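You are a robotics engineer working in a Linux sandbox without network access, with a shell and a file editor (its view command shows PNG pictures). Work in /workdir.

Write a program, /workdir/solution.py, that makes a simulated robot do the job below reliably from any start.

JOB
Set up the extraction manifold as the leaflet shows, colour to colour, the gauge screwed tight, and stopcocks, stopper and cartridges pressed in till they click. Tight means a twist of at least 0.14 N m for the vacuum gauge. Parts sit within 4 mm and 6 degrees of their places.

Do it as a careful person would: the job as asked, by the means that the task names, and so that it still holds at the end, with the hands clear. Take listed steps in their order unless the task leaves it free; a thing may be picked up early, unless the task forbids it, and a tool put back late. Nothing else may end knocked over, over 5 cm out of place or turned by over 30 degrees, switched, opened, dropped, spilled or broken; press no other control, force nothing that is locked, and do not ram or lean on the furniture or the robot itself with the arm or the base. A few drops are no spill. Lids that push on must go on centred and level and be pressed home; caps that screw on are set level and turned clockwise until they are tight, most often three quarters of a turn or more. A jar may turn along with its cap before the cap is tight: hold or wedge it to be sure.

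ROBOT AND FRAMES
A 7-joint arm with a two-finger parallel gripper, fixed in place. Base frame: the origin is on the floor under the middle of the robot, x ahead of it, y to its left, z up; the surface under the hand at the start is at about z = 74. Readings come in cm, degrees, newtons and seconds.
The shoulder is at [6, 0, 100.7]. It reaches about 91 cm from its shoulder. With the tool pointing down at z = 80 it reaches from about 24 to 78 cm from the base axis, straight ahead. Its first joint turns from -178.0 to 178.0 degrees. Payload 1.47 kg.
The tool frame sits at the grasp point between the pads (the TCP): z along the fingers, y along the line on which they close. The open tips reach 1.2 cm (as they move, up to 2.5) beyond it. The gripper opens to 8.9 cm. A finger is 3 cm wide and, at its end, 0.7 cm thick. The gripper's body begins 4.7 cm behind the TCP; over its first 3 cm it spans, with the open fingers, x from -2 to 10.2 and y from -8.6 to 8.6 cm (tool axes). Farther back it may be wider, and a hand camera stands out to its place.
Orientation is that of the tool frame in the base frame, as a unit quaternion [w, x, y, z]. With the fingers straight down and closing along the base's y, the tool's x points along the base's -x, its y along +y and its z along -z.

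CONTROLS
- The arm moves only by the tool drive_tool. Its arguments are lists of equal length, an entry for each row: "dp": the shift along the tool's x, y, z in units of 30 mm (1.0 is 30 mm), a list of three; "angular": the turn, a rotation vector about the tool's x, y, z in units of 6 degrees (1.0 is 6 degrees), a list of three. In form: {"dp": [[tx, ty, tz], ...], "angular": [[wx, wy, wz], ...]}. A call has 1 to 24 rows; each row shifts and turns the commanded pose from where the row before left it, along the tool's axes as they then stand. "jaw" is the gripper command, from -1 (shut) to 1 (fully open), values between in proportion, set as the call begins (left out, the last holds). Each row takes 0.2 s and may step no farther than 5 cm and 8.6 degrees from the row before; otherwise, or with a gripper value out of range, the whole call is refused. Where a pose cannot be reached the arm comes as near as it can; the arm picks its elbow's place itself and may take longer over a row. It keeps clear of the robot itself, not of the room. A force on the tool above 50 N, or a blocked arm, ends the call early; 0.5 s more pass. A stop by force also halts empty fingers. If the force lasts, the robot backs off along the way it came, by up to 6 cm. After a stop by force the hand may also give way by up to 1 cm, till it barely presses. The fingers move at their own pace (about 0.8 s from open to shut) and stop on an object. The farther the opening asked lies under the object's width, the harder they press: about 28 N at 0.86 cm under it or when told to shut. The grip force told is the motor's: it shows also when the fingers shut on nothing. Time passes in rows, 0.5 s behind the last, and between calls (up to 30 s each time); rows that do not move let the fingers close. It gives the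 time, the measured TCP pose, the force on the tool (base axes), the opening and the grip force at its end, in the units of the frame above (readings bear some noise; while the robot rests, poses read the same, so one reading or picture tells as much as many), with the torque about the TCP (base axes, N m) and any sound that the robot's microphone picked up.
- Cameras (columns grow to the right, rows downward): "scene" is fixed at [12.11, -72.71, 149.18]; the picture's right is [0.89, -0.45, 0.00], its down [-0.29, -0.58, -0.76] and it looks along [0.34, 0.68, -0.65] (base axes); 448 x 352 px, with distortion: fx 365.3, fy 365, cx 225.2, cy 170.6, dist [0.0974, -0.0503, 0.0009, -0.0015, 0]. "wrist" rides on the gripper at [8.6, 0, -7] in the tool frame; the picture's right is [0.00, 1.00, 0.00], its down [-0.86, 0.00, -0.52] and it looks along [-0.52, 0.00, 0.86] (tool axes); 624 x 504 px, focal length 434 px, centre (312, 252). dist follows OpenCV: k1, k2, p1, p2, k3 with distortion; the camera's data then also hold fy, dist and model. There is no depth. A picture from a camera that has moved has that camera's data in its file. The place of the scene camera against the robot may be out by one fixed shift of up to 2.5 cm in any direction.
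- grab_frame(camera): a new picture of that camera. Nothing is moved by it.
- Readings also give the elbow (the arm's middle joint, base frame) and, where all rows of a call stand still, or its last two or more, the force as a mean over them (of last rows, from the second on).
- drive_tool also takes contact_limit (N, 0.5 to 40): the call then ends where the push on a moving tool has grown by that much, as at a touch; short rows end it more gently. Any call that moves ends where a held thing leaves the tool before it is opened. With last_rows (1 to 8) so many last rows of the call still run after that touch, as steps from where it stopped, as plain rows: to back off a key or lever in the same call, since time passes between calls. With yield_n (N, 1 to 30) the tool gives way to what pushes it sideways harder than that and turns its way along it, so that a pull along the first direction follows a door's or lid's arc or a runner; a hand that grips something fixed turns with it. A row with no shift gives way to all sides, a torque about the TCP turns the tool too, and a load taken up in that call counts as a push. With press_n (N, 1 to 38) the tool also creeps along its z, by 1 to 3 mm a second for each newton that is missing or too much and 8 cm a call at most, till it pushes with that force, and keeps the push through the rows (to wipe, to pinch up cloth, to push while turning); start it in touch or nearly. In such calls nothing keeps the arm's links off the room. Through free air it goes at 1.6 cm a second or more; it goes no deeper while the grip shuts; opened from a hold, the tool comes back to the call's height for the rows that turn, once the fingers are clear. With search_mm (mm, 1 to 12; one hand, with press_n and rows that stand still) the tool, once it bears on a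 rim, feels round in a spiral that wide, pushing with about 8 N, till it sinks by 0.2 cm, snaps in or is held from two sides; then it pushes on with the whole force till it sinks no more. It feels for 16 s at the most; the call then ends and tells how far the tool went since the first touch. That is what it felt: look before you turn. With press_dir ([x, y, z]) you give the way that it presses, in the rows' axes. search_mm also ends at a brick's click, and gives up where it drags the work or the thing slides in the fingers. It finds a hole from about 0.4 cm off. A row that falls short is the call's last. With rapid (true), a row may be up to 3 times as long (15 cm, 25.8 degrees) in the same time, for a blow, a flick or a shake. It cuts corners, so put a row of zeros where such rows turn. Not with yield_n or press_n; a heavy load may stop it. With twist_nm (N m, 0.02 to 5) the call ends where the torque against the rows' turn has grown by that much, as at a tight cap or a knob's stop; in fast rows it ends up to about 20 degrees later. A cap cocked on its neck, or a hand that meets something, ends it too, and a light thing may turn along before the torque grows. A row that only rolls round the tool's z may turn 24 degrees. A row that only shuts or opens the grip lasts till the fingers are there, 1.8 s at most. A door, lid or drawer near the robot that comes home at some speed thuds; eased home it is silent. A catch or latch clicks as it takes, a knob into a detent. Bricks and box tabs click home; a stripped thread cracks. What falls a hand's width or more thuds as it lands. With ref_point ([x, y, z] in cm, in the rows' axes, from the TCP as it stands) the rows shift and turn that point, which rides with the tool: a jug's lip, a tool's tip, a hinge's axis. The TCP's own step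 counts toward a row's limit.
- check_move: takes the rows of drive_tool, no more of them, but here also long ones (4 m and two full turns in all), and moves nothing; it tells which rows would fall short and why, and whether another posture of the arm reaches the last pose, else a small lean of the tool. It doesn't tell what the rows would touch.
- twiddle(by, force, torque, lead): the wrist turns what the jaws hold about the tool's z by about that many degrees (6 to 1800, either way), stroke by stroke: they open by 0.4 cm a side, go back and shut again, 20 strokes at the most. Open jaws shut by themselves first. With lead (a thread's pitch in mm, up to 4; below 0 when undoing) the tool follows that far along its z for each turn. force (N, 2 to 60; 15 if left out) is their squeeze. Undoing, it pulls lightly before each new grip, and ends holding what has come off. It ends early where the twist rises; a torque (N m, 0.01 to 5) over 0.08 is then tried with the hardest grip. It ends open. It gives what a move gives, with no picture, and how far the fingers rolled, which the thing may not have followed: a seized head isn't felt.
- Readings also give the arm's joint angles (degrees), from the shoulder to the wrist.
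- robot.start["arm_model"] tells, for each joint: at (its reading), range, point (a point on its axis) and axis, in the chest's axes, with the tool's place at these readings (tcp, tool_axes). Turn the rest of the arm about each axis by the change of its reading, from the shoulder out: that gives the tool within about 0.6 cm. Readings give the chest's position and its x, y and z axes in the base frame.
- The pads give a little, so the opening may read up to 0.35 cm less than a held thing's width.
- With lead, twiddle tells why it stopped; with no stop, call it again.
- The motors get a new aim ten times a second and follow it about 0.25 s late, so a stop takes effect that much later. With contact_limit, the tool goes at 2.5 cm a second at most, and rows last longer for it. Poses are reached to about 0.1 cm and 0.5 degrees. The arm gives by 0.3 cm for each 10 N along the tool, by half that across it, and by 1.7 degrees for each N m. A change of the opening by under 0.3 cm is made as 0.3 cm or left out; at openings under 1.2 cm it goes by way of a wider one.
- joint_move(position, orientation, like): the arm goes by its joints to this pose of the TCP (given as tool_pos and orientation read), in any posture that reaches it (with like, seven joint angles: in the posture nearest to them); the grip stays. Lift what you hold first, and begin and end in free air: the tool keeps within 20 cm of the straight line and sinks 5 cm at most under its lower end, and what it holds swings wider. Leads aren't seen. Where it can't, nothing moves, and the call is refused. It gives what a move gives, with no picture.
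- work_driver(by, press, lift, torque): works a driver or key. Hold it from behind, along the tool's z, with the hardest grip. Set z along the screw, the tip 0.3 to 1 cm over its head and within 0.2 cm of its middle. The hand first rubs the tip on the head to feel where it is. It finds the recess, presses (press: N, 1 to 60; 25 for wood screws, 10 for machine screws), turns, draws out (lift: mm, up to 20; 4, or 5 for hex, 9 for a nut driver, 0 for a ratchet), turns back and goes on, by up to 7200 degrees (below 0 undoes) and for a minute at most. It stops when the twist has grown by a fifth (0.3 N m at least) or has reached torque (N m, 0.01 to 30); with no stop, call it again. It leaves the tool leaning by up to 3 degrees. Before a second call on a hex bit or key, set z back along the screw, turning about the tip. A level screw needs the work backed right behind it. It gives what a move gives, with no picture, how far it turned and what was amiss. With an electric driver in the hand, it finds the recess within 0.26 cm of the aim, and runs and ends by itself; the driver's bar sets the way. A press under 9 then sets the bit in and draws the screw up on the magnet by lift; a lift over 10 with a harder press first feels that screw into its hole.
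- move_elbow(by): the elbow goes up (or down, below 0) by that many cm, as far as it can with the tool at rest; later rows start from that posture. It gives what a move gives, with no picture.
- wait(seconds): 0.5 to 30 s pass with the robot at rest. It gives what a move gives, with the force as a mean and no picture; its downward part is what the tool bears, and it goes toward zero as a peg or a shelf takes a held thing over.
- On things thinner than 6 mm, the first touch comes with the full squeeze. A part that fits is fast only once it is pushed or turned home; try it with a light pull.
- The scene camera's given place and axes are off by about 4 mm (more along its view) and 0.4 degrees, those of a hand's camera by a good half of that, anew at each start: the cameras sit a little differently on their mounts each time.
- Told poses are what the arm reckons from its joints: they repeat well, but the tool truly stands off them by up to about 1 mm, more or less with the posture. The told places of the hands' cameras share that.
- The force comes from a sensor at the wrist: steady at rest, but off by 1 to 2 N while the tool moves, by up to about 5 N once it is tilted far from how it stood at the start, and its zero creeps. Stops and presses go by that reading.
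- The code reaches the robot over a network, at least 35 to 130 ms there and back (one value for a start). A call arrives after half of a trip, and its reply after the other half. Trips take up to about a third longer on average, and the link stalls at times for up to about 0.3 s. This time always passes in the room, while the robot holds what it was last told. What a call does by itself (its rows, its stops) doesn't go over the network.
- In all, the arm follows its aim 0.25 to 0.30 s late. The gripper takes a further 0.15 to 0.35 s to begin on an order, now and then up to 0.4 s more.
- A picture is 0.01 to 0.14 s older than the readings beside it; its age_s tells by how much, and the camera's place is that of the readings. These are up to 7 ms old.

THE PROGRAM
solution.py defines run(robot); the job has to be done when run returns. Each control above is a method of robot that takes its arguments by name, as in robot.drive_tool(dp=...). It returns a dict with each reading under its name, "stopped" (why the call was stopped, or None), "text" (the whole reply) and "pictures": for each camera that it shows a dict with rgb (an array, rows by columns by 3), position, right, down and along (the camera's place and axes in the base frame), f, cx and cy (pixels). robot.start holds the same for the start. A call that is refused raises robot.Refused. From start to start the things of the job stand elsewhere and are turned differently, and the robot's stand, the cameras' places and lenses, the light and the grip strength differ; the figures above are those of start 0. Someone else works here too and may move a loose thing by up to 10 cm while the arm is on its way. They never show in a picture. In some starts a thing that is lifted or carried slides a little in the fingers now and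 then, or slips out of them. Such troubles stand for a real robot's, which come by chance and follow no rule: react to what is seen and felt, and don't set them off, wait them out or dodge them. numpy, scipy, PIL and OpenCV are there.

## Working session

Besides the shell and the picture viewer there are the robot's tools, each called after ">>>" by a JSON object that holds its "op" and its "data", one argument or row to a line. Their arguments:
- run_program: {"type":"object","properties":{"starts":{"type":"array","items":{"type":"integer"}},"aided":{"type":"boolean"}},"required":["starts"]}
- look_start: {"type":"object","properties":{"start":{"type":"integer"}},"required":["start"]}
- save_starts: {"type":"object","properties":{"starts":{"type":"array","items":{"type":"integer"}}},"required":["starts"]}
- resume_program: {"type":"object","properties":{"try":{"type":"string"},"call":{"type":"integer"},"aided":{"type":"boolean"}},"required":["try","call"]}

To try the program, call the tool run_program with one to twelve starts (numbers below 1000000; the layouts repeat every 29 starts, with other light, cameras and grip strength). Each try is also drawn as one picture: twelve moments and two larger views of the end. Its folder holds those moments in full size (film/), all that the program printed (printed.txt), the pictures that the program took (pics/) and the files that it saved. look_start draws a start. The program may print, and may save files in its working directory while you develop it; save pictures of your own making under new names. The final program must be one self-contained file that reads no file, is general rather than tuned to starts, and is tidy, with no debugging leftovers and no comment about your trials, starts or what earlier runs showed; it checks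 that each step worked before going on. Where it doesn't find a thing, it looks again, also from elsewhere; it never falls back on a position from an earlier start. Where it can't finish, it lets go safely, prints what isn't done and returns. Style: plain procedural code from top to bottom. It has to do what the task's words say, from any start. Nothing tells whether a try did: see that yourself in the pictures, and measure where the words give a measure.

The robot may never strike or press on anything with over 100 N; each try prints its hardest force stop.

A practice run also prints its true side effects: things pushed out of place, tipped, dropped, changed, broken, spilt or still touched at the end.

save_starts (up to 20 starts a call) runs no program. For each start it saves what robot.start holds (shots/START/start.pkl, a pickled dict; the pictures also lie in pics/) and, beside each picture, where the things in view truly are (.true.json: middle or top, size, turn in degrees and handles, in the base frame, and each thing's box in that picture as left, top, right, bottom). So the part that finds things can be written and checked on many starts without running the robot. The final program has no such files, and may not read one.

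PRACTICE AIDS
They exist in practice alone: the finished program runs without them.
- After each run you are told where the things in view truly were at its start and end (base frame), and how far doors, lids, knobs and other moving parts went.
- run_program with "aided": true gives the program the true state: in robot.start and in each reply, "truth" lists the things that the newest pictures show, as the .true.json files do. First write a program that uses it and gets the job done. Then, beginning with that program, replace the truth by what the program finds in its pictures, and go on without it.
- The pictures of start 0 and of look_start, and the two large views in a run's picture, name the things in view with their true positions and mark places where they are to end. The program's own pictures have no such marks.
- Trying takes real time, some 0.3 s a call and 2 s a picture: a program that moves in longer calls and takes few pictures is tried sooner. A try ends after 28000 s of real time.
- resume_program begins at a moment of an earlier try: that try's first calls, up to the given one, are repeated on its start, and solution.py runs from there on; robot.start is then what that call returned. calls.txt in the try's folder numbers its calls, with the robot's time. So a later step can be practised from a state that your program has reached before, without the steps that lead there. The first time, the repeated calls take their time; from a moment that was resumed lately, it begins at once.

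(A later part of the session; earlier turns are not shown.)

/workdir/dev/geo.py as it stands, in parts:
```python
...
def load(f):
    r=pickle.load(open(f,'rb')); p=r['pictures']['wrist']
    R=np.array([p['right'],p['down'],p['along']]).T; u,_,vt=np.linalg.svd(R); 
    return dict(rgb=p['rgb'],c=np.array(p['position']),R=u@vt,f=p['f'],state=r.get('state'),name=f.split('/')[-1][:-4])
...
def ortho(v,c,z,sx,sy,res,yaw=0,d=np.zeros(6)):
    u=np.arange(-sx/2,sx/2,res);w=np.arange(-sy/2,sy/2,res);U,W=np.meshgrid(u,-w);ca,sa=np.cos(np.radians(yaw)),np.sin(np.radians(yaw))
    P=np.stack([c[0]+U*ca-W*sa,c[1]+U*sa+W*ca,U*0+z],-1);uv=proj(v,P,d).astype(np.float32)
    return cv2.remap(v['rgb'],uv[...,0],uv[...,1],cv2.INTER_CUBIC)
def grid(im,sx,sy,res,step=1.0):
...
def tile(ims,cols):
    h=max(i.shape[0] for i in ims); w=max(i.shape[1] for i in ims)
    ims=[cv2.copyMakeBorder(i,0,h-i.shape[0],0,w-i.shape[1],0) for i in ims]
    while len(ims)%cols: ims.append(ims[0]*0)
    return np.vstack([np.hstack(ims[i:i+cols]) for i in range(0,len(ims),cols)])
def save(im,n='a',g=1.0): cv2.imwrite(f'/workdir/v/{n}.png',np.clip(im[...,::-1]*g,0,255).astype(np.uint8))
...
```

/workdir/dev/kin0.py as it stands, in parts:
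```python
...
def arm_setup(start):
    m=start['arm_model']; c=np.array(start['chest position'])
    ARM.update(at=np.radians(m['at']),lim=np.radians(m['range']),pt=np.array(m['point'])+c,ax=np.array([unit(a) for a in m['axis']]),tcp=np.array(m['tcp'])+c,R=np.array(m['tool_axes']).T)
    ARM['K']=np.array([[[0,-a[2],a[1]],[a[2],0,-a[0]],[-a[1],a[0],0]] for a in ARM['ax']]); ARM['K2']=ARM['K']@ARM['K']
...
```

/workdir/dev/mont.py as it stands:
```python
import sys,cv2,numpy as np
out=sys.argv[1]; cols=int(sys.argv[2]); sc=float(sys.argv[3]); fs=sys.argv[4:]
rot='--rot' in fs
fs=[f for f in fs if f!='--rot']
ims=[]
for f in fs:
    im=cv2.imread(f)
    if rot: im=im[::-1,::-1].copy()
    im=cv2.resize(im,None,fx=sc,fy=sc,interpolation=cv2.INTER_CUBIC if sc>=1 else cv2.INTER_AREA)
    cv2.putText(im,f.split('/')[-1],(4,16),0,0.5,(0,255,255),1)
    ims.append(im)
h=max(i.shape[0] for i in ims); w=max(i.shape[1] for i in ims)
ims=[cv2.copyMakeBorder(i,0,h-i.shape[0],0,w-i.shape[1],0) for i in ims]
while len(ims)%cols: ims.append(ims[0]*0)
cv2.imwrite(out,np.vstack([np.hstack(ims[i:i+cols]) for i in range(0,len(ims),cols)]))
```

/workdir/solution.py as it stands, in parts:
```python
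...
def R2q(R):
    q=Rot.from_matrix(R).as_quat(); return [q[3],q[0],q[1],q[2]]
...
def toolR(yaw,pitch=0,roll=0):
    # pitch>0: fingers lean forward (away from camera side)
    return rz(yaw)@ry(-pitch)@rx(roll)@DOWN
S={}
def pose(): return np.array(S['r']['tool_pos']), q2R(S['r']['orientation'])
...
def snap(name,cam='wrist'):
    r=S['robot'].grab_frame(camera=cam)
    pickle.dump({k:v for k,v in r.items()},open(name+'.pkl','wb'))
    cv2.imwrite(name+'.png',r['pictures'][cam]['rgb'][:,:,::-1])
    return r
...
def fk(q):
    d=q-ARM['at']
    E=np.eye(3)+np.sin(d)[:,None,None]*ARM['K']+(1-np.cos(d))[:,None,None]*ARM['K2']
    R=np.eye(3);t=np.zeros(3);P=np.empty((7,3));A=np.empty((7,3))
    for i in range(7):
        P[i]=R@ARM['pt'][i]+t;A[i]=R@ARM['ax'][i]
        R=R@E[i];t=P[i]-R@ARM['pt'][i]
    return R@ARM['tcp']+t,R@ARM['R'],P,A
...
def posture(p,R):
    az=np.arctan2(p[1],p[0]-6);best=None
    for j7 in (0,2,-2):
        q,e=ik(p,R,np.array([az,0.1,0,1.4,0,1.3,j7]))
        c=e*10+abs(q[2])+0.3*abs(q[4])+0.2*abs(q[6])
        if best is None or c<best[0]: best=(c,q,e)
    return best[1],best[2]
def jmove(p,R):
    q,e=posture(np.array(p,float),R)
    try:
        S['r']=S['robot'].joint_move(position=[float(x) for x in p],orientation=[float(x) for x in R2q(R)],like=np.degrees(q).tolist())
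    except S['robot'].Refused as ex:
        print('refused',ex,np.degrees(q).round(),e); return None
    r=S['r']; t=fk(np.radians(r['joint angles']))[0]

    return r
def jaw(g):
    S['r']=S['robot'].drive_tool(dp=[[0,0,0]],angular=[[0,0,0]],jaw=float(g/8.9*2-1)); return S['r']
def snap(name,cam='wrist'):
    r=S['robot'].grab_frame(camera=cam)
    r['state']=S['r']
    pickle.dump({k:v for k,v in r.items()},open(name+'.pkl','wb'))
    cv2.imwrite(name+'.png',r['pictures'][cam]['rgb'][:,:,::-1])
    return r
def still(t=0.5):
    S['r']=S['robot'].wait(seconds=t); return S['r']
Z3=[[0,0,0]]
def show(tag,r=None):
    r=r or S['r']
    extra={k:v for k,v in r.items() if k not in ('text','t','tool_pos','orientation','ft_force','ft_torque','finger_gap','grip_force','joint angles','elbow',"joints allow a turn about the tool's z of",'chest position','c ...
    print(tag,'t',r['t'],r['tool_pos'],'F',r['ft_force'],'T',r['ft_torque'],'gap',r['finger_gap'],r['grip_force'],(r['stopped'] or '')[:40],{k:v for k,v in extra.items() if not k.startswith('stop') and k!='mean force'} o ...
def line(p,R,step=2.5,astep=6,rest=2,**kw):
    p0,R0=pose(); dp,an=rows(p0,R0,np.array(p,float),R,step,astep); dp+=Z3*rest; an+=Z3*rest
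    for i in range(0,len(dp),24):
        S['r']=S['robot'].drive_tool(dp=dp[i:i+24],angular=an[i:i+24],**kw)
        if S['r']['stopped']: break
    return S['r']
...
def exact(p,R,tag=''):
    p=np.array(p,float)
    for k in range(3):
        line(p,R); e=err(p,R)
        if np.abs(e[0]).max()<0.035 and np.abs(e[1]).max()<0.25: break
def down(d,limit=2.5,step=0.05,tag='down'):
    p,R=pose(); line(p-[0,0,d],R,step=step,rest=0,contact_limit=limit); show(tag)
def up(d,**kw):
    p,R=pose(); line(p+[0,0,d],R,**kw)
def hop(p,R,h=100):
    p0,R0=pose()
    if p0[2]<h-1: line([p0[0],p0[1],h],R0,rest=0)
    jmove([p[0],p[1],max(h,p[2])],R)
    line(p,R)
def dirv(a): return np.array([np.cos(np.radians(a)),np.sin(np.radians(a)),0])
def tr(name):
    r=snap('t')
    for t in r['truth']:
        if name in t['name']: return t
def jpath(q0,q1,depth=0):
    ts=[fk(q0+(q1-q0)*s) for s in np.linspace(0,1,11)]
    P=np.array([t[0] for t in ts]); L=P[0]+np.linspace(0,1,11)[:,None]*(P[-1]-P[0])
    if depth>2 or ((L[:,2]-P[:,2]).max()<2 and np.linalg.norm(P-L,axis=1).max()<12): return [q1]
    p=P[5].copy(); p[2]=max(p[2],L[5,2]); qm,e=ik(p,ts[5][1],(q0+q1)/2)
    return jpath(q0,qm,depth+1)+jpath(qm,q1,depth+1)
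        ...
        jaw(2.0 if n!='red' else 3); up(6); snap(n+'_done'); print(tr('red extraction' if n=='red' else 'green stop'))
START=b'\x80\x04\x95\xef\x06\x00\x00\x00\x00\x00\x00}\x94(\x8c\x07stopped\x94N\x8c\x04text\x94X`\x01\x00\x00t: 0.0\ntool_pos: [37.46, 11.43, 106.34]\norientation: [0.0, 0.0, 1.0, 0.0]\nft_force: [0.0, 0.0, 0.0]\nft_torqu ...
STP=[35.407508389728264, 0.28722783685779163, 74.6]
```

>>> {"op": "resume_program", "data": {
  "try": "006_start0",
  "call": 263,
  "aided": true
}}

```text
start 0: the program crashed; ended at 678 s after 114 calls; force stops 0; side effects: spe cock green is still touched; picture: runs/009_start0/film.png
truly, at the start (base frame, cm): collection rack middle [51.0, 44.6, 79.6], turned -91.0 degrees; manifold lid middle [71.1, 50.6, 77.3], turned -31.0 degrees; red collection tube middle [39.2, 45.8, 79.5], turned -95.0 degrees; yellow collection tube middle [40.1, 55.9, 79.5], turned -95.0 degrees; green collection tube middle [38.9, 42.4, 79.5], turned -95.0 degrees; blue collection tube middle [39.8, 52.5, 79.5], turned -95.0 degrees; purple collection tube middle [39.5, 49.2, 79.5], turned -95.0 degrees; red stopcock middle [82.5, -18.0, 74.7], turned 9.0 degrees; red extraction cartridge middle [39.9, -37.4, 74.9], turned 130.0 degrees; yellow stopcock middle [36.8, -9.0, 74.5], turned -139.0 degrees; yellow extraction cartridge middle [71.7, 12.3, 74.9], turned -1.0 degrees; green stopcock middle [42.4, -6.8, 74.5], turned -6.0 degrees; green extraction cartridge middle [42.2, 7.0, 74.9], turned -167.0 degrees; blue stopcock middle [65.6, -2.2, 74.5], turned -133.0 degrees; blue extraction cartridge middle [47.9, 15.3, 74.9], turned 104.0 degrees; purple stopcock middle [73.5, -2.4, 74.5], turned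 -120.0 degrees
truly, at the end (base frame, cm): collection rack middle [56.9, 16.9, 80.4], turned -95.0 degrees; manifold lid middle [56.9, 16.7, 87.3], turned -95.0 degrees; yellow collection tube middle [40.1, 55.9, 79.5], turned -95.0 degrees; purple collection tube middle [39.5, 49.2, 79.5], turned -95.0 degrees; red stopcock middle [82.5, -18.0, 74.7], turned 9.0 degrees; red extraction cartridge middle [39.9, -37.4, 74.9], turned 130.0 degrees; yellow stopcock middle [69.3, 58.7, 75.0], turned -163.0 degrees; yellow extraction cartridge middle [71.7, 12.3, 74.9], turned -1.0 degrees; green stopcock middle [53.9, 39.5, 96.0], turned -31.0 degrees; green extraction cartridge middle [42.2, 7.0, 74.9], turned -167.0 degrees; blue stopcock middle [65.6, -2.2, 74.5], turned -133.0 degrees; blue extraction cartridge middle [47.9, 15.3, 74.9], turned 104.0 degrees; purple stopcock middle [73.5, -2.4, 74.5], turned -120.0 degrees; purple extraction cartridge middle [51.0, -0.5, 74.9], turned 107.0 degrees; vacuum gauge middle [55.4, -0.3, 83.3], turned -73.0 degrees; collection tube stand middle [39.5, 49.2, 76.0], turned -95.0 degrees
1.1, -16.94, 80.49] F [-0.1, -0.2, 0.0] T [0.01, -0.01, 0.0] gap 0.0 22.8  
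{'name': 'manifold lid', 'centre': [56.9, 16.7, 87.3], 'size': [24.5, 10.5, 6.6], 'yaw': -95.0, 'tilt': 0, 'foot_top_z': [84.0, 90.6]}
down t 597.9 [57.07, 19.15, 93.96] F [-0.2, -0.1, 0.0] T [0.01, -0.03, 0.0] gap 0.0 23.0  
press 6 t 617.2 [57.24, 19.2, 91.44] F [-2.0, 1.2, 5.0] T [0.06, 0.02, -0.01] gap 0.0 22.0  {'the tool went since the first touch': [0.13, 0.02, 0.0]}
press 12 t 619.1 [57.23, 19.19, 91.44] F [-1.0, -0.1, 11.3] T [0.0, 0.06, 0.01] gap 0.0 21.9  
press 18 t 621.0 [57.22, 19.18, 91.44] F [-2.1, -0.6, 17.9] T [0.0, 0.1, 0.0] gap 0.0 22.0  
press 24 t 622.8 [57.23, 19.18, 91.43] F [-2.4, -0.8, 24.4] T [-0.01, 0.06, 0.02] gap 0.0 21.9  
press 30 t 624.6 [57.23, 19.19, 91.43] F [0.8, 0.5, 28.4] T [0.0, 0.02, 0.02] gap 0.0 21.6  
{'name': 'green stopcock', 'centre': [53.6, 40.1, 74.5], 'size': [1.2, 2.0, 3.8], 'yaw': -47.0, 'tilt': 90, 'foot_top_z': [73.7, 75.4]}
stp grip t 641.2 [35.42, 0.05, 76.62] F [-0.3, -0.2, -0.1] T [0.02, -0.05, 0.0] gap 1.25 28.4  
down t 653.0 [55.08, 41.91, 77.58] F [-0.1, -0.1, 1.7] T [-0.01, -0.03, 0.01] gap 1.2 28.4 stopped in row 6: the force on the tool  
down t 673.1 [53.92, 40.28, 76.52] F [1.2, 0.3, 1.5] T [-0.12, 0.12, 0.11] gap 2.55 0.1 stopped in row 13: the force on the tool 
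grip t 674.3 [53.93, 40.26, 76.54] F [1.5, 0.0, 1.6] T [-0.17, 0.15, 0.12] gap 1.2 27.6  
Traceback (most recent call last):
  File "solution.py", line 152, in run
    hop(h-R@tip+[0,0,1.5],R,98); snap(n+'_overh'); snap(n+'_sc1','scene'); exact(h-R@tip+[0,0,0.2],R)
    ~~~^^^^^^^^^^^^^^^^^^^^^^^^
  File "solution.py", line 119, in hop
    jmove([p[0],p[1],max(h,p[2])],R)
    ~~~~~^^^^^^^^^^^^^^^^^^^^^^^^^^^
  File "solution.py", line 136, in jmove
    S['r']=S['robot'].joint_move(position=[float(x) for x in t],orientation=[float(x) for x in R2q(Rt)],like=np.degrees(w).tolist())
           ~~~~~~~~~~~~~~~~~~~~~^^^^^^^^^^^^^^^^^^^^^^^^^^^^^^^^^^^^^^^^^^^^^^^^^^^^^^^^^^^^^^^^^^^^^^^^^^^^^^^^^^^^^^^^^^^^^^^^^^^^
Refused: it found no way there; nothing moved
```

```bash
cd /workdir && cut -c1-250 runs/009_start0/printed.txt | head -8; cd runs/009_start0; python ../../dev/mont.py /workdir/v/a.png 4 0.6 grn_pre.png grn_in.png grn_staged.png grn_pre2.png grn_in2.png grn_sc0.png grn_sc1.png stp_pre2.png; cat > /tmp/t.py <<'E'
import pickle,numpy as np
exec(open('/workdir/dev/base0.py').read()); exec(open('/workdir/dev/kin0.py').read())
st=pickle.load(open('/workdir/shots/0/start.pkl','rb')); arm_setup(st); np.set_printoptions(precision=2,suppress=True)
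for f in ('grn_pre2','grn_in2','grn_overh','stp_in2'):
    s=pickle.load(open(f+'.pkl','rb'))['state']; print(f,s['joint angles'],s['tool_pos'])
E
python /tmp/t.py; tail -5 calls.txt
```

```text
grn grip t 507.1 [42.21, -6.74, 76.71] F [-0.3, -0.2, -0.1] T [0.02, -0.05, -0.01] gap 2.05 27.5  
down t 521.8 [55.0, 42.1, 76.69] F [-0.6, -0.1, 0.4] T [0.01, -0.08, 0.0] gap 2.0 27.7 stopped in row 17: the force on the tool 
down t 543.1 [53.49, 39.65, 76.57] F [0.7, 0.6, 1.8] T [-0.17, 0.13, 0.03] gap 2.6 0.0 stopped in row 13: the force on the tool 
grip t 544.5 [53.48, 39.64, 76.57] F [0.7, 0.4, 1.1] T [-0.17, 0.13, 0.05] gap 1.15 27.6  
down t 563.8 [51.77, -18.81, 79.49] F [-0.1, -0.8, 0.0] T [0.08, 0.01, -0.03] gap 0.0 21.9  
tip [ 0.00811242 -0.01743772 -0.85831901]
{'name': 'green stopcock', 'centre': [53.6, 40.1, 74.5], 'size': [1.2, 2.0, 3.8], 'yaw': -47.0, 'tilt': 90, 'foot_top_z': [73.7, 75.4]}
grip t 578.7 [51.1, -16.94, 80.49] F [-0.1, -0.2, 0.0] T [0.01, -0.01, 0.0] gap 0.0 22.8  
grn_pre2 [28.4, 45.9, -1.9, 122.1, -36.0, -50.9, 9.1] [53.53, 39.58, 79.67]
grn_in2 [28.3, 44.3, -1.2, 123.2, -35.1, -50.0, 8.7] [53.49, 39.69, 80.52]
grn_overh [-29.3, 33.2, -1.8, 96.4, 20.2, 76.0, 29.5] [51.71, -18.67, 81.84]
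stp_in2 [27.9, 44.8, -0.7, 121.5, -36.3, -48.7, 9.8] [53.85, 40.27, 80.53]
372 673.1 s drive_tool
373 674.3 s drive_tool
374 675.8 s drive_tool
375 675.9 s grab_frame
376 677.9 s drive_tool
```

View /workdir/v/a.png

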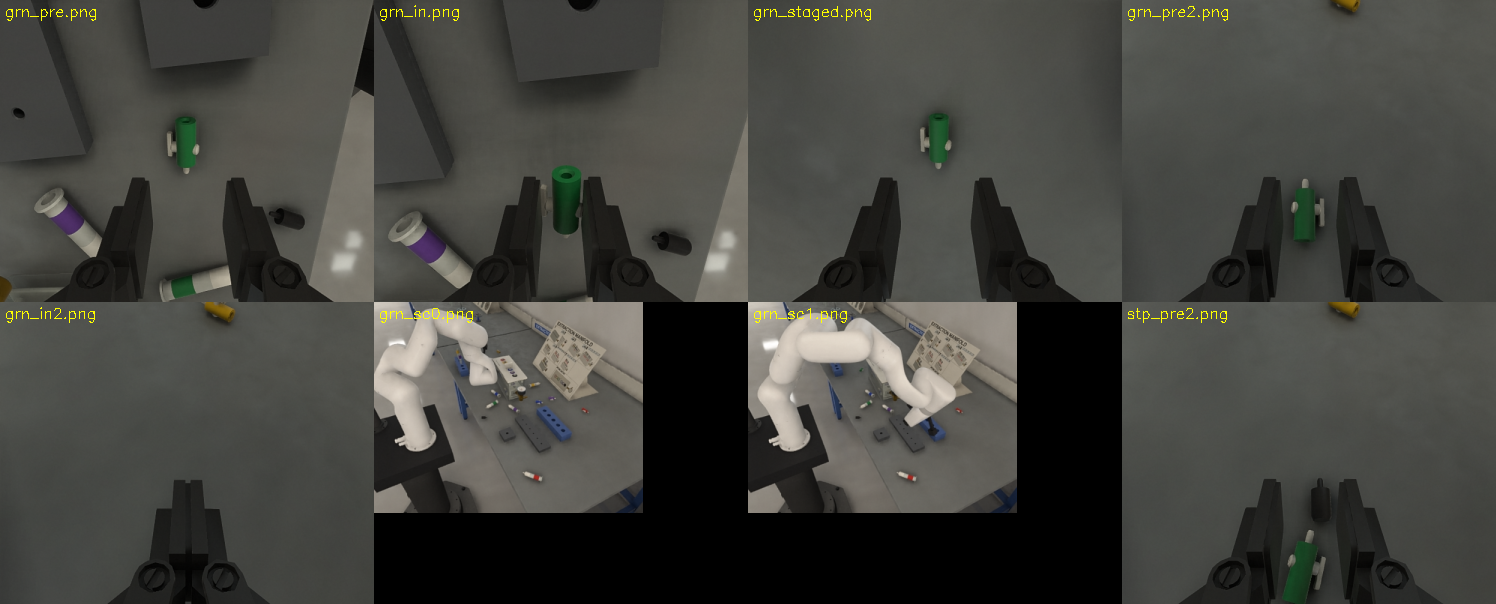

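```bash
cd /workdir/dev && cat > m3.py <<'E'
from geo import *
d=np.load('d0.npy')
ims=[]
for f,s,b in (('006_start0/yel_pre2',[55,42],60),('009_start0/grn_pre2',[55,42],58),('006_start0/stp_pre2',[55,42],60)):
    v=load('../runs/'+f+'.pkl'); ims.append(grid(ortho(v,s,74.6,7,4,.012,b,d),7,4,.012,.5))
for f in ('006_start0/yel_in2','006_start0/stp_in2','006_start0/red_in2'):
    v=load('../runs/'+f+'.pkl'); q=v['state']['orientation'];R=Rot.from_quat(q[1:]+q[:1]).as_matrix(); p=np.array(v['state']['tool_pos'])
    ims.append(cv2.resize(v['rgb'][170:420,230:400],None,fx=2.5,fy=2.5,interpolation=cv2.INTER_CUBIC))
save(tile(ims,3),'a',1.6)
E
python m3.py
```

```text
(no output)
```

View /workdir/v/a.png

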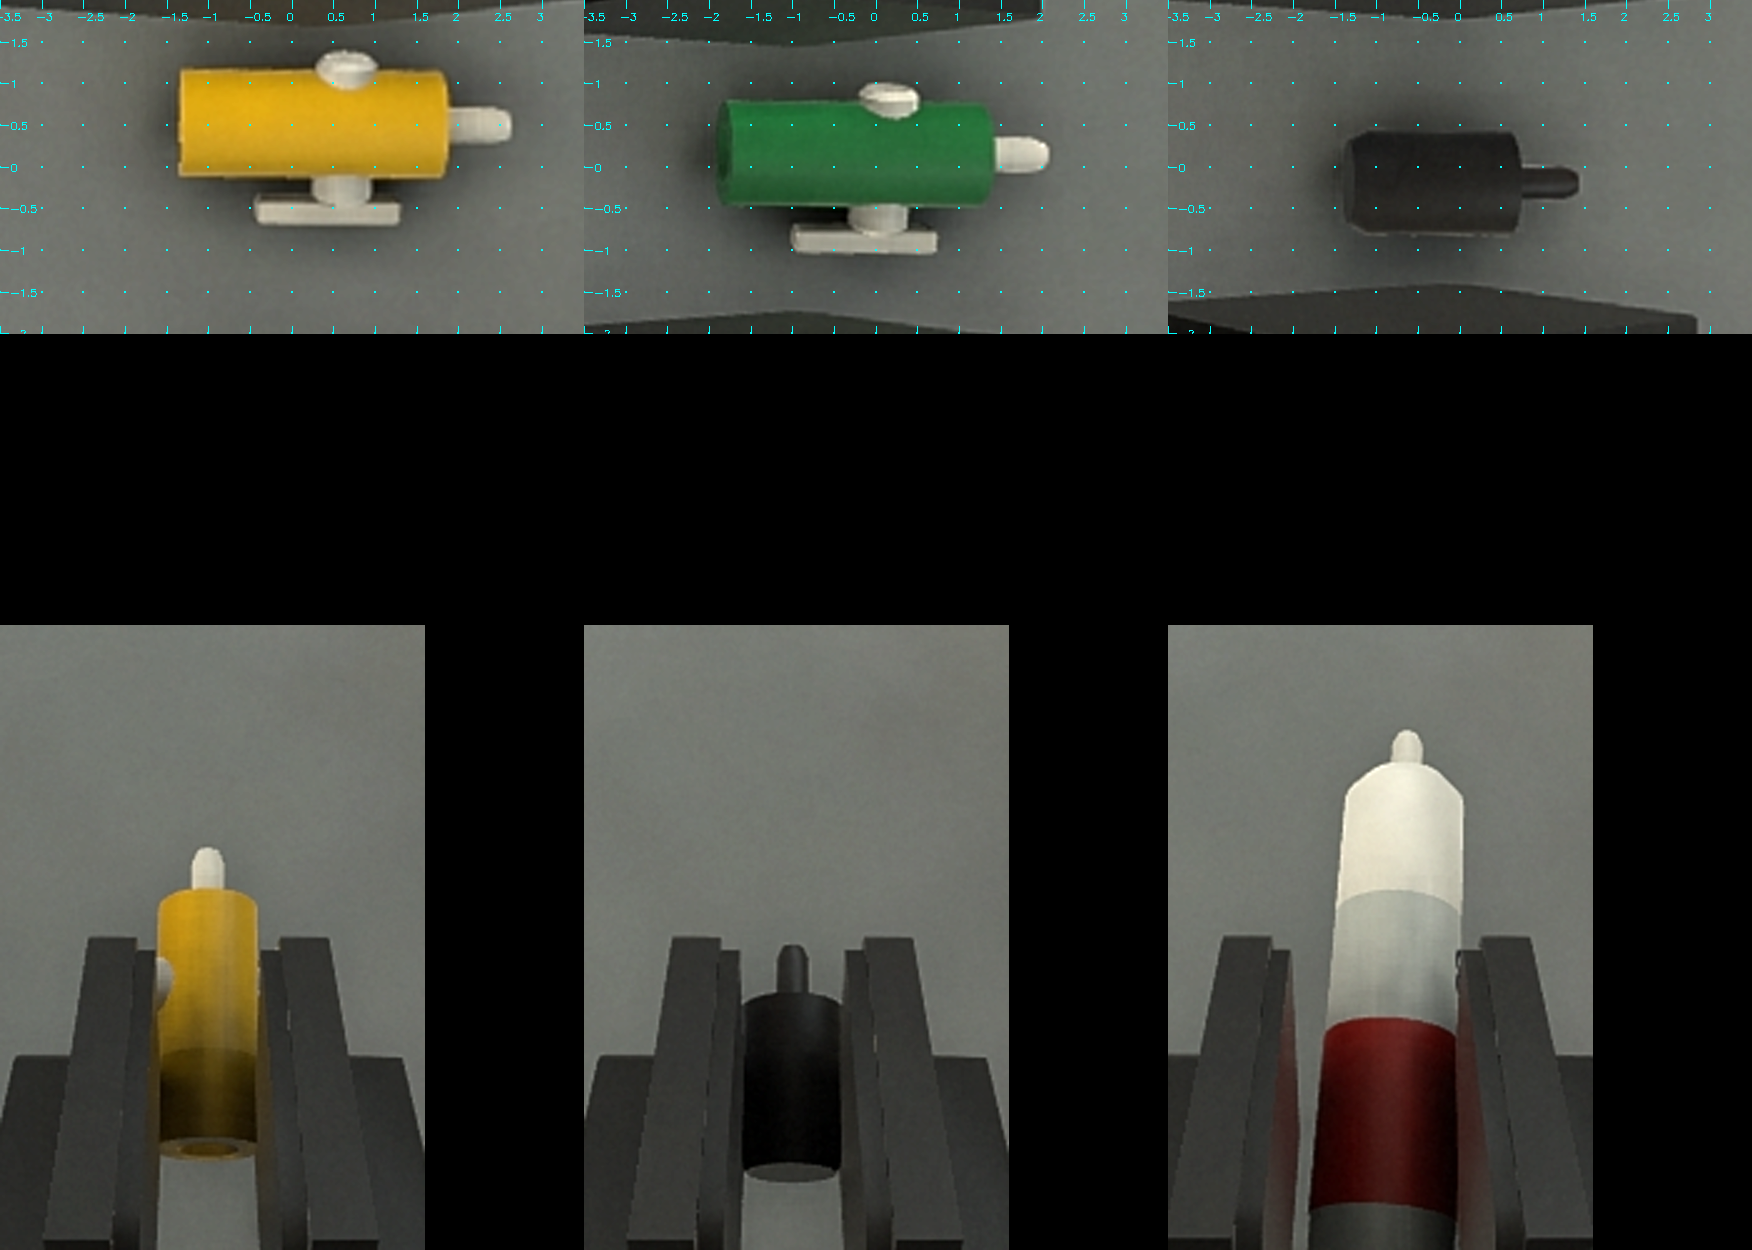

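```bash
cd /workdir && python - <<'E'
s=open('solution.py').read()
i=s.index('def jmove(p,R):\n    q,e=posture(np.array(p,float),R); assert'); j=s.index("START=b'")
new='''def jgo(w,depth=0):
    t,Rt=fk(w)[:2]; q0=np.radians(S['r']['joint angles'])
    try: S['r']=S['robot'].joint_move(position=[float(x) for x in t],orientation=[float(x) for x in R2q(Rt)],like=np.degrees(w).tolist())
    except S['robot'].Refused as ex:
        print('refused',depth,np.degrees(q0).round(),np.degrees(w).round(),'z',[round(fk(q0+(w-q0)*s)[0][2],1) for s in np.linspace(0,1,6)])
        if depth>2: raise
        jgo((q0+w)/2,depth+1); jgo(w,depth+1)
def jmove(p,R):
    q,e=posture(np.array(p,float),R); assert e<0.2,(p,e)
    for w in jpath(np.radians(S['r']['joint angles']),q): jgo(w)
def tiltpick(n,name,a,P,top,r,s=None,b=None):
    if s is None:
        t=tr(name); b=t['yaw']+(90 if 'cock' in name else 0); s=np.array(t['centre']); s[2]=74+r
        if a<1: s=s+0.2*dirv(b+90)*('cock' in name)
    R=toolR(b+180,-P); apex=s-dirv(b)*(top-a)-[0,0,r]; p=apex-R@[-1.6,0,2.5]; jaw(3.0)
    if abs(pose()[1][2,2])>0.7: hop(p+[0,0,3],R,92)
    exact(p+[0,0,0.25],R); snap(n+'_pre2'); down(0.8,2.5); p1,R1=pose(); jaw(0); g0=S['r']['finger_gap']; up(3); g1=S['r']['finger_gap']; snap(n+'_in2')
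    print(n,a,P,'b',b,'apex',(p1+R1@[-1.6,0,2.5]-apex).round(2),'gaps',g0,g1)
    return s,b,p1,R1
def run(robot):
    S['robot']=robot; arm_setup(pickle.loads(START)); S['r']=robot.wait(seconds=0.5)
    lid=np.array([56.7,16.8,89.3]); u=dirv(-95)
    parts=[('grn',np.array([42.4,-6.8,74.6])+0.2*dirv(174),84,1.9,3.85,0.6,-2.5),('red',np.array([39.9,-37.4,74.9]),130,3.7,7.4,0.8,-2.5),('stp',np.array([35.4,0.1,74.6]),-28,1.2,2.65,0.6,8.5)]
    for n,c,a,top,L,r,o in parts:
        name={'grn':'green stopcock','red':'red extraction','stp':'stopper'}[n]
        jaw(3.4); R=toolR(a if n!='stp' else a+180)
        hop([c[0],c[1],82],R,102); exact([c[0],c[1],76.62],R); jaw(0); up(3)
        s=np.array([56.,47,74+r]); b=55
        R=toolR(b if n!='stp' else b+180); hop([s[0],s[1],77.2],R,102); down(1.2,2.5); jaw(3.4); up(6)
        trials={'grn':[(0.45,60),(0.45,60),(0.2,60),(0.62,60),(1.8,60),(1.5,60),(1.8,63)],'red':[(2.9,60)],'stp':[(0.5,60)]}[n]
        for k,(a,P) in enumerate(trials):
            s_,b_,p1,R1=tiltpick(n+str(k),name,a,P,top,r,*((s,b) if n=='stp' else ()))
            if k<len(trials)-1:
                line(p1+[-4,4,5],R1,step=4.9); line(p1+[0,0,3],R1,step=4.9); still(3); snap(n+str(k)+'_in3'); print('   after',S['r']['finger_gap'])
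                line(p1+[0,0,0.15],R1); jaw(3); up(3)
        tip=R1.T@(s_+dirv(b_)*(L-top)-p1); tip[1]=0
        if n=='grn': tip[1]=0.2*np.sign((R1.T@dirv(b_+90))[1])
        R=toolR(110 if n!='red' else 60,90-P); h=np.array([51.085,-16.956,75.6]) if n!='red' else np.array([62.596,-18.56,77.53])
        hop(h-R@tip+[0,0,1.5],R,100 if n!='red' else 102); snap(n+'_overh'); exact(h-R@tip+[0,0,0.2],R)
        if n=='red': down(2.0,2.5,0.1)
        down(0.9,2.5); p1,R1=pose(); print('tip',p1+R1@tip-h); snap(n+'_inh'); jaw(3); up(5); snap(n+'_stand'); t=tr(name); print(t)
        if t and t['tilt']>20: continue
        dep=0.75 if n!='red' else 3.0
        R=toolR({'grn':200,'stp':180,'red':150}[n]); g=0.7 if n=='grn' else 1.2 if n=='stp' else 1.6
        p=h+[0,0,L-dep-g+2.5]; jaw(3 if n=='red' else 2.4); hop(p+[0,0,4],R,88); snap(n+'_pre3'); exact(p,R); jaw(0); show('grip'); up(5); snap(n+'_in3')
        if S['r']['finger_gap']<0.5: continue
        R=toolR(175 if n!='red' else 85); port=lid+u*o+[0,0,3.1*(n=='red')]; p=port+[0,0,L-g+2.5]
        hop(p+[0,0,1.5],R,102); snap(n+'_overp'); t=tr('manifold lid'); print(t)
        p[:2]=(np.array(t['centre'])+dirv(t['yaw'])*o)[:2]
        exact(p+[0,0,0.3],R); down(1.2,2.5); snap(n+'_inp'); snap(n+'_sc2','scene')
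        for k in (6,12,18,24,30):
            S['r']=robot.drive_tool(dp=Z3*6,angular=Z3*6,press_n=k,**({'search_mm':3} if k==6 else {'yield_n':2})); show('press %d'%k)
            if 'click' in S['r']['text']: print(S['r']['text']); break
        jaw(2.0 if n!='red' else 3); up(6); snap(n+'_done'); print(tr(name))
'''
open('solution.py','w').write(s[:i]+new+s[j:])
E
```

```text
(no output)
```

>>> {"op": "resume_program", "data": {
  "try": "006_start0",
  "call": 263,
  "aided": true
}}

```text
start 0: the program crashed; ended at 511 s after 11 calls; force stops 0; side effects: spe cock green is still touched; picture: runs/010_start0/film.png
truly, at the start (base frame, cm): collection rack middle [51.0, 44.6, 79.6], turned -91.0 degrees; manifold lid middle [71.1, 50.6, 77.3], turned -31.0 degrees; red collection tube middle [39.2, 45.8, 79.5], turned -95.0 degrees; yellow collection tube middle [40.1, 55.9, 79.5], turned -95.0 degrees; green collection tube middle [38.9, 42.4, 79.5], turned -95.0 degrees; blue collection tube middle [39.8, 52.5, 79.5], turned -95.0 degrees; purple collection tube middle [39.5, 49.2, 79.5], turned -95.0 degrees; red stopcock middle [82.5, -18.0, 74.7], turned 9.0 degrees; red extraction cartridge middle [39.9, -37.4, 74.9], turned 130.0 degrees; yellow stopcock middle [36.8, -9.0, 74.5], turned -139.0 degrees; yellow extraction cartridge middle [71.7, 12.3, 74.9], turned -1.0 degrees; green stopcock middle [42.4, -6.8, 74.5], turned -6.0 degrees; green extraction cartridge middle [42.2, 7.0, 74.9], turned -167.0 degrees; blue stopcock middle [65.6, -2.2, 74.5], turned -133.0 degrees; blue extraction cartridge middle [47.9, 15.3, 74.9], turned 104.0 degrees; purple stopcock middle [73.5, -2.4, 74.5], turned -120.0 degrees
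truly, at the end (base frame, cm): collection rack middle [56.8, 17.0, 80.4], turned -94.0 degrees; manifold lid middle [56.7, 16.8, 87.3], turned -95.0 degrees; yellow collection tube middle [40.1, 55.9, 79.5], turned -95.0 degrees; purple collection tube middle [39.5, 49.2, 79.5], turned -95.0 degrees; red stopcock middle [82.5, -18.0, 74.7], turned 9.0 degrees; red extraction cartridge middle [39.9, -37.4, 74.9], turned 130.0 degrees; yellow extraction cartridge middle [71.7, 12.3, 74.9], turned -1.0 degrees; green stopcock middle [42.1, -6.8, 99.9], turned -6.0 degrees; green extraction cartridge middle [42.2, 7.0, 74.9], turned -167.0 degrees; blue stopcock middle [65.6, -2.2, 74.5], turned -133.0 degrees; blue extraction cartridge middle [47.9, 15.3, 74.9], turned 104.0 degrees; purple stopcock middle [73.5, -2.4, 74.5], turned -120.0 degrees; purple extraction cartridge middle [51.0, -0.5, 74.9], turned 107.0 degrees; blanking stopper middle [35.4, 0.1, 74.6], turned 152.0 degrees; vacuum gauge middle [55.4, -0.3, 83.3], turned -73.0 degrees; gauge stand middle [40.5, -15.0, 74.9], turned -90.0 degrees
Traceback (most recent call last):
  File "solution.py", line 160, in run
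    R=toolR(b if n!='stp' else b+180); hop([s[0],s[1],77.2],R,102); down(1.2,2.5); jaw(3.4); up(6)
                                       ~~~^^^^^^^^^^^^^^^^^^^^^^^^
  File "solution.py", line 119, in hop
    jmove([p[0],p[1],max(h,p[2])],R)
    ~~~~~^^^^^^^^^^^^^^^^^^^^^^^^^^^
  File "solution.py", line 140, in jmove
    q,e=posture(np.array(p,float),R); assert e<0.2,(p,e)
                                             ^^^^^
AssertionError: ([np.float64(56.0), np.float64(47.0), 102], np.float64(1.984781189359161))
```

```bash
cd /workdir; cut -c1-250 runs/010_start0/printed.txt | grep -v "^chest\|^elbow\|^joint" | head -90
```

```text
Traceback (most recent call last):
  File "solution.py", line 160, in run
    R=toolR(b if n!='stp' else b+180); hop([s[0],s[1],77.2],R,102); down(1.2,2.5); jaw(3.4); up(6)
                                       ~~~^^^^^^^^^^^^^^^^^^^^^^^^
  File "solution.py", line 119, in hop
    jmove([p[0],p[1],max(h,p[2])],R)
    ~~~~~^^^^^^^^^^^^^^^^^^^^^^^^^^^
  File "solution.py", line 140, in jmove
    q,e=posture(np.array(p,float),R); assert e<0.2,(p,e)
                                             ^^^^^
AssertionError: ([np.float64(56.0), np.float64(47.0), 102], np.float64(1.984781189359161))
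```

```bash
cd /workdir && python - <<'E'
s=open('solution.py').read()
s=s.replace("    jmove([p[0],p[1],max(h,p[2])],R)","    while posture(np.array([p[0],p[1],max(h,p[2])]),R)[1]>0.05 and h>90: h-=2\n    jmove([p[0],p[1],max(h,p[2])],R)")
s=s.replace("if p0[2]<h-1: line([p0[0],p0[1],h],R0,rest=0)","h0=h\n    while posture(np.array([p0[0],p0[1],h0]),R0)[1]>0.05 and h0>90: h0-=2\n    if p0[2]<h0-1: line([p0[0],p0[1],h0],R0,rest=0)")
s=s.replace("s=np.array([56.,47,74+r]); b=55","s=np.array([53.,45,74+r]); b=55")
open('solution.py','w').write(s)
E
```

```text
(no output)
```

>>> {"op": "resume_program", "data": {
  "try": "006_start0",
  "call": 263,
  "aided": true
}}

```text
start 0: the program ran to its end; ended at 890 s after 265 calls; force stops 2, the hardest at 60 N; side effects: none; picture: runs/011_start0/film.png
truly, at the start (base frame, cm): collection rack middle [51.0, 44.6, 79.6], turned -91.0 degrees; manifold lid middle [71.1, 50.6, 77.3], turned -31.0 degrees; red collection tube middle [39.2, 45.8, 79.5], turned -95.0 degrees; yellow collection tube middle [40.1, 55.9, 79.5], turned -95.0 degrees; green collection tube middle [38.9, 42.4, 79.5], turned -95.0 degrees; blue collection tube middle [39.8, 52.5, 79.5], turned -95.0 degrees; purple collection tube middle [39.5, 49.2, 79.5], turned -95.0 degrees; red stopcock middle [82.5, -18.0, 74.7], turned 9.0 degrees; red extraction cartridge middle [39.9, -37.4, 74.9], turned 130.0 degrees; yellow stopcock middle [36.8, -9.0, 74.5], turned -139.0 degrees; yellow extraction cartridge middle [71.7, 12.3, 74.9], turned -1.0 degrees; green stopcock middle [42.4, -6.8, 74.5], turned -6.0 degrees; green extraction cartridge middle [42.2, 7.0, 74.9], turned -167.0 degrees; blue stopcock middle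 [65.6, -2.2, 74.5], turned -133.0 degrees; blue extraction cartridge middle [47.9, 15.3, 74.9], turned 104.0 degrees; purple stopcock middle [73.5, -2.4, 74.5], turned -120.0 degrees
truly, at the end (base frame, cm): collection rack middle [56.8, 17.0, 80.4], turned -94.0 degrees; manifold lid middle [56.8, 16.8, 87.3], turned -94.0 degrees; blue collection tube middle [56.7, 14.6, 80.3], turned -94.0 degrees; purple collection tube middle [37.6, 48.4, 79.5], turned -96.0 degrees; red stopcock middle [82.5, -18.0, 74.7], turned 9.0 degrees; red extraction cartridge middle [48.7, -14.0, 76.4], turned -155.0 degrees; yellow stopcock middle [69.3, 58.7, 75.0], turned -163.0 degrees; green extraction cartridge middle [42.2, 7.0, 74.9], turned -167.0 degrees; blue extraction cartridge middle [47.9, 15.3, 74.9], turned 104.0 degrees; purple extraction cartridge middle [51.0, -0.5, 74.9], turned 107.0 degrees; vacuum gauge middle [55.4, -0.3, 83.3], turned -73.0 degrees; stopcock stand middle [51.1, -18.6, 74.8], turned -90.0 degrees; cartridge stand middle [61.7, -18.1, 75.7], turned -93.0 degrees; gauge stand middle [40.5, -15.0, 74.9], turned -90.0 degrees; vacuum tank middle [56.5, 13.6, 80.4], turned -94.0 degrees
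'size': [1.2, 2.0, 3.8], 'yaw': -83.0, 'tilt': 0, 'foot_top_z': [74.8, 78.6]}
grip t 708.1 [51.08, -16.93, 80.53] F [-0.3, -0.4, 0.1] T [0.05, -0.04, 0.0] gap 1.2 27.9  
{'name': 'manifold lid', 'centre': [56.7, 16.8, 87.3], 'size': [24.5, 10.5, 6.6], 'yaw': -95.0, 'tilt': 0, 'foot_top_z': [84.0, 90.6]}
down t 725.9 [56.93, 19.27, 94.06] F [-0.4, -0.5, 2.1] T [0.06, -0.04, 0.0] gap 1.2 28.2  
press 6 t 743.4 [57.18, 19.41, 93.88] F [-3.9, -4.1, 7.9] T [-0.08, 0.11, 0.01] gap 1.15 28.1  {'the tool went since the first touch': [0.24, 0.14, -0.17]}
press 12 t 745.2 [57.18, 19.39, 93.87] F [-0.9, -1.6, 11.9] T [0.02, -0.01, 0.0] gap 1.15 27.6  
press 18 t 747.1 [57.13, 19.36, 93.79] F [-3.0, -2.7, 17.8] T [0.02, 0.07, 0.03] gap 1.15 28.3  {'heard': 'snap'}
press 24 t 748.9 [57.12, 19.34, 93.67] F [-2.5, -1.5, 22.5] T [-0.01, 0.06, 0.01] gap 1.15 27.8  
press 30 t 750.7 [57.08, 19.34, 93.55] F [-2.6, -1.9, 29.3] T [0.05, 0.07, 0.06] gap 1.15 28.0  
{'name': 'green stopcock', 'centre': [56.8, 19.4, 90.1], 'size': [1.2, 2.0, 3.8], 'yaw': -117.0, 'tilt': 0, 'foot_top_z': [88.2, 92.0]}
down t 784.3 [53.04, 45.02, 76.62] F [-0.1, -0.6, 0.3] T [0.08, 0.0, 0.01] gap 1.55 28.0 stopped in row 12: the force on the tool 
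down t 800.7 [52.35, 45.59, 78.13] F [1.6, 2.0, 2.0] T [-0.03, 0.35, -0.32] gap 2.95 0.0 stopped in row 4: the force on the tool  {'the wrist leant on something, up to 8 N': ''}
red0 2.9 60 b -25.0 apex [ 1.16 -0.13  1.52] gaps 0.0 0.0
down t 820.8 [60.95, -21.44, 80.43] F [0.4, -0.1, 0.3] T [0.0, 0.07, 0.02] gap 0.0 22.4  
down t 822.9 [60.96, -21.47, 80.34] F [0.6, -0.2, 0.9] T [-0.01, 0.05, 0.03] gap 0.0 22.2 stopped in row 7: the force on the tool  
tip [ 0.05100135  0.03332053 -1.95223099]
{'name': 'red extraction cartridge', 'centre': [53.3, 44.8, 74.9], 'size': [2.1, 2.1, 7.4], 'yaw': -30.0, 'tilt': 88, 'foot_top_z': [73.4, 76.3]}
down t 850.4 [53.23, 44.98, 78.07] F [-0.4, -0.9, 1.8] T [0.07, 0.03, 0.0] gap 1.25 28.2 stopped in row 2: the force on the tool  
down t 868.1 [51.73, 43.31, 76.56] F [1.2, 0.3, 1.7] T [-0.14, 0.18, 0.12] gap 3.0 0.0 stopped in row 12: the force on the tool 
stp0 0.5 60 b 55 apex [-0.09  0.01 -0.08] gaps 1.48 1.48
down t 886.8 [51.72, -17.88, 78.63] F [0.3, -1.4, 1.1] T [0.2, 0.05, -0.02] gap 1.52 28.4 stopped in row 5: the force on the tool  
tip [-0.03195321  0.95120402 -0.51590745]
{'name': 'blanking stopper', 'centre': [46.3, 51.0, 74.6], 'size': [1.2, 1.2, 2.7], 'yaw': 147.0, 'tilt': 90, 'foot_top_z': [74.0, 75.3]}
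```

```bash
cd /workdir; cut -c1-250 runs/011_start0/printed.txt | grep -v "^chest\|^elbow\|^joint" | head -90
```

```text
down t 522.0 [52.84, 45.0, 76.67] F [-0.5, 0.1, 0.6] T [-0.01, -0.09, 0.01] gap 2.05 27.8 stopped in row 13: the force on the tool 
down t 541.8 [51.13, 42.79, 76.55] F [1.0, 0.7, 1.7] T [-0.15, 0.11, 0.05] gap 3.0 0.0 stopped in row 11: the force on the tool 
grn0 0.45 60 b 55.0 apex [-0.   -0.02 -0.09] gaps 1.2 1.2
   after 1.2
down t 563.8 [51.0, 43.02, 76.54] F [1.2, 0.7, 1.9] T [-0.18, 0.17, 0.04] gap 3.0 0.0 stopped in row 13: the force on the tool 
grn1 0.45 60 b 52.0 apex [-0.    0.02 -0.09] gaps 1.15 1.15
   after 1.15
down t 585.9 [50.75, 42.85, 76.55] F [1.2, 0.7, 1.9] T [-0.15, 0.16, 0.05] gap 3.0 0.0 stopped in row 13: the force on the tool 
grn2 0.2 60 b 51.0 apex [-0.07  0.02 -0.08] gaps 1.2 1.2
   after 1.15
down t 607.6 [51.13, 43.32, 76.56] F [1.2, 0.8, 1.7] T [-0.18, 0.16, 0.01] gap 2.95 0.1 stopped in row 11: the force on the tool 
grn3 0.62 60 b 48.0 apex [ 0.04  0.05 -0.08] gaps 1.15 1.15
   after 1.15
down t 629.5 [52.29, 44.41, 76.56] F [1.1, 0.5, 1.5] T [-0.15, 0.16, 0.05] gap 2.95 0.0 stopped in row 12: the force on the tool 
grn4 1.8 60 b 48.0 apex [ 0.06  0.1  -0.08] gaps 2.08 2.08
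   after 2.08
down t 651.4 [52.08, 44.1, 76.54] F [1.4, 0.8, 2.1] T [-0.13, 0.18, 0.03] gap 3.05 0.1 stopped in row 13: the force on the tool 
grn5 1.5 60 b 46.0 apex [ 0.01 -0.04 -0.1 ] gaps 2.05 2.05
   after 2.05
down t 673.1 [52.26, 44.14, 76.47] F [1.2, 0.7, 1.4] T [-0.17, 0.18, 0.04] gap 3.0 0.1 stopped in row 11: the force on the tool 
grn6 1.8 63 b 45.0 apex [-0.   -0.02 -0.09] gaps 2.05 2.05
down t 693.8 [51.5, -18.81, 78.57] F [0.3, -0.6, -0.1] T [0.08, 0.04, 0.0] gap 2.05 27.9  
tip [-0.02649324 -0.02543827 -0.6061261 ]
{'name': 'green stopcock', 'centre': [50.8, -17.0, 76.7], 'size': [1.2, 2.0, 3.8], 'yaw': -83.0, 'tilt': 0, 'foot_top_z': [74.8, 78.6]}
grip t 708.1 [51.08, -16.93, 80.53] F [-0.3, -0.4, 0.1] T [0.05, -0.04, 0.0] gap 1.2 27.9  
{'name': 'manifold lid', 'centre': [56.7, 16.8, 87.3], 'size': [24.5, 10.5, 6.6], 'yaw': -95.0, 'tilt': 0, 'foot_top_z': [84.0, 90.6]}
down t 725.9 [56.93, 19.27, 94.06] F [-0.4, -0.5, 2.1] T [0.06, -0.04, 0.0] gap 1.2 28.2  
press 6 t 743.4 [57.18, 19.41, 93.88] F [-3.9, -4.1, 7.9] T [-0.08, 0.11, 0.01] gap 1.15 28.1  {'the tool went since the first touch': [0.24, 0.14, -0.17]}
press 12 t 745.2 [57.18, 19.39, 93.87] F [-0.9, -1.6, 11.9] T [0.02, -0.01, 0.0] gap 1.15 27.6  
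press 18 t 747.1 [57.13, 19.36, 93.79] F [-3.0, -2.7, 17.8] T [0.02, 0.07, 0.03] gap 1.15 28.3  {'heard': 'snap'}
press 24 t 748.9 [57.12, 19.34, 93.67] F [-2.5, -1.5, 22.5] T [-0.01, 0.06, 0.01] gap 1.15 27.8  
press 30 t 750.7 [57.08, 19.34, 93.55] F [-2.6, -1.9, 29.3] T [0.05, 0.07, 0.06] gap 1.15 28.0  
{'name': 'green stopcock', 'centre': [56.8, 19.4, 90.1], 'size': [1.2, 2.0, 3.8], 'yaw': -117.0, 'tilt': 0, 'foot_top_z': [88.2, 92.0]}
down t 784.3 [53.04, 45.02, 76.62] F [-0.1, -0.6, 0.3] T [0.08, 0.0, 0.01] gap 1.55 28.0 stopped in row 12: the force on the tool 
down t 800.7 [52.35, 45.59, 78.13] F [1.6, 2.0, 2.0] T [-0.03, 0.35, -0.32] gap 2.95 0.0 stopped in row 4: the force on the tool  {'the wrist leant on something, up to 8 N': ''}
red0 2.9 60 b -25.0 apex [ 1.16 -0.13  1.52] gaps 0.0 0.0
down t 820.8 [60.95, -21.44, 80.43] F [0.4, -0.1, 0.3] T [0.0, 0.07, 0.02] gap 0.0 22.4  
down t 822.9 [60.96, -21.47, 80.34] F [0.6, -0.2, 0.9] T [-0.01, 0.05, 0.03] gap 0.0 22.2 stopped in row 7: the force on the tool  
tip [ 0.05100135  0.03332053 -1.95223099]
{'name': 'red extraction cartridge', 'centre': [53.3, 44.8, 74.9], 'size': [2.1, 2.1, 7.4], 'yaw': -30.0, 'tilt': 88, 'foot_top_z': [73.4, 76.3]}
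down t 850.4 [53.23, 44.98, 78.07] F [-0.4, -0.9, 1.8] T [0.07, 0.03, 0.0] gap 1.25 28.2 stopped in row 2: the force on the tool  
down t 868.1 [51.73, 43.31, 76.56] F [1.2, 0.3, 1.7] T [-0.14, 0.18, 0.12] gap 3.0 0.0 stopped in row 12: the force on the tool 
stp0 0.5 60 b 55 apex [-0.09  0.01 -0.08] gaps 1.48 1.48
down t 886.8 [51.72, -17.88, 78.63] F [0.3, -1.4, 1.1] T [0.2, 0.05, -0.02] gap 1.52 28.4 stopped in row 5: the force on the tool  
tip [-0.03195321  0.95120402 -0.51590745]
{'name': 'blanking stopper', 'centre': [46.3, 51.0, 74.6], 'size': [1.2, 1.2, 2.7], 'yaw': 147.0, 'tilt': 90, 'foot_top_z': [74.0, 75.3]}
```

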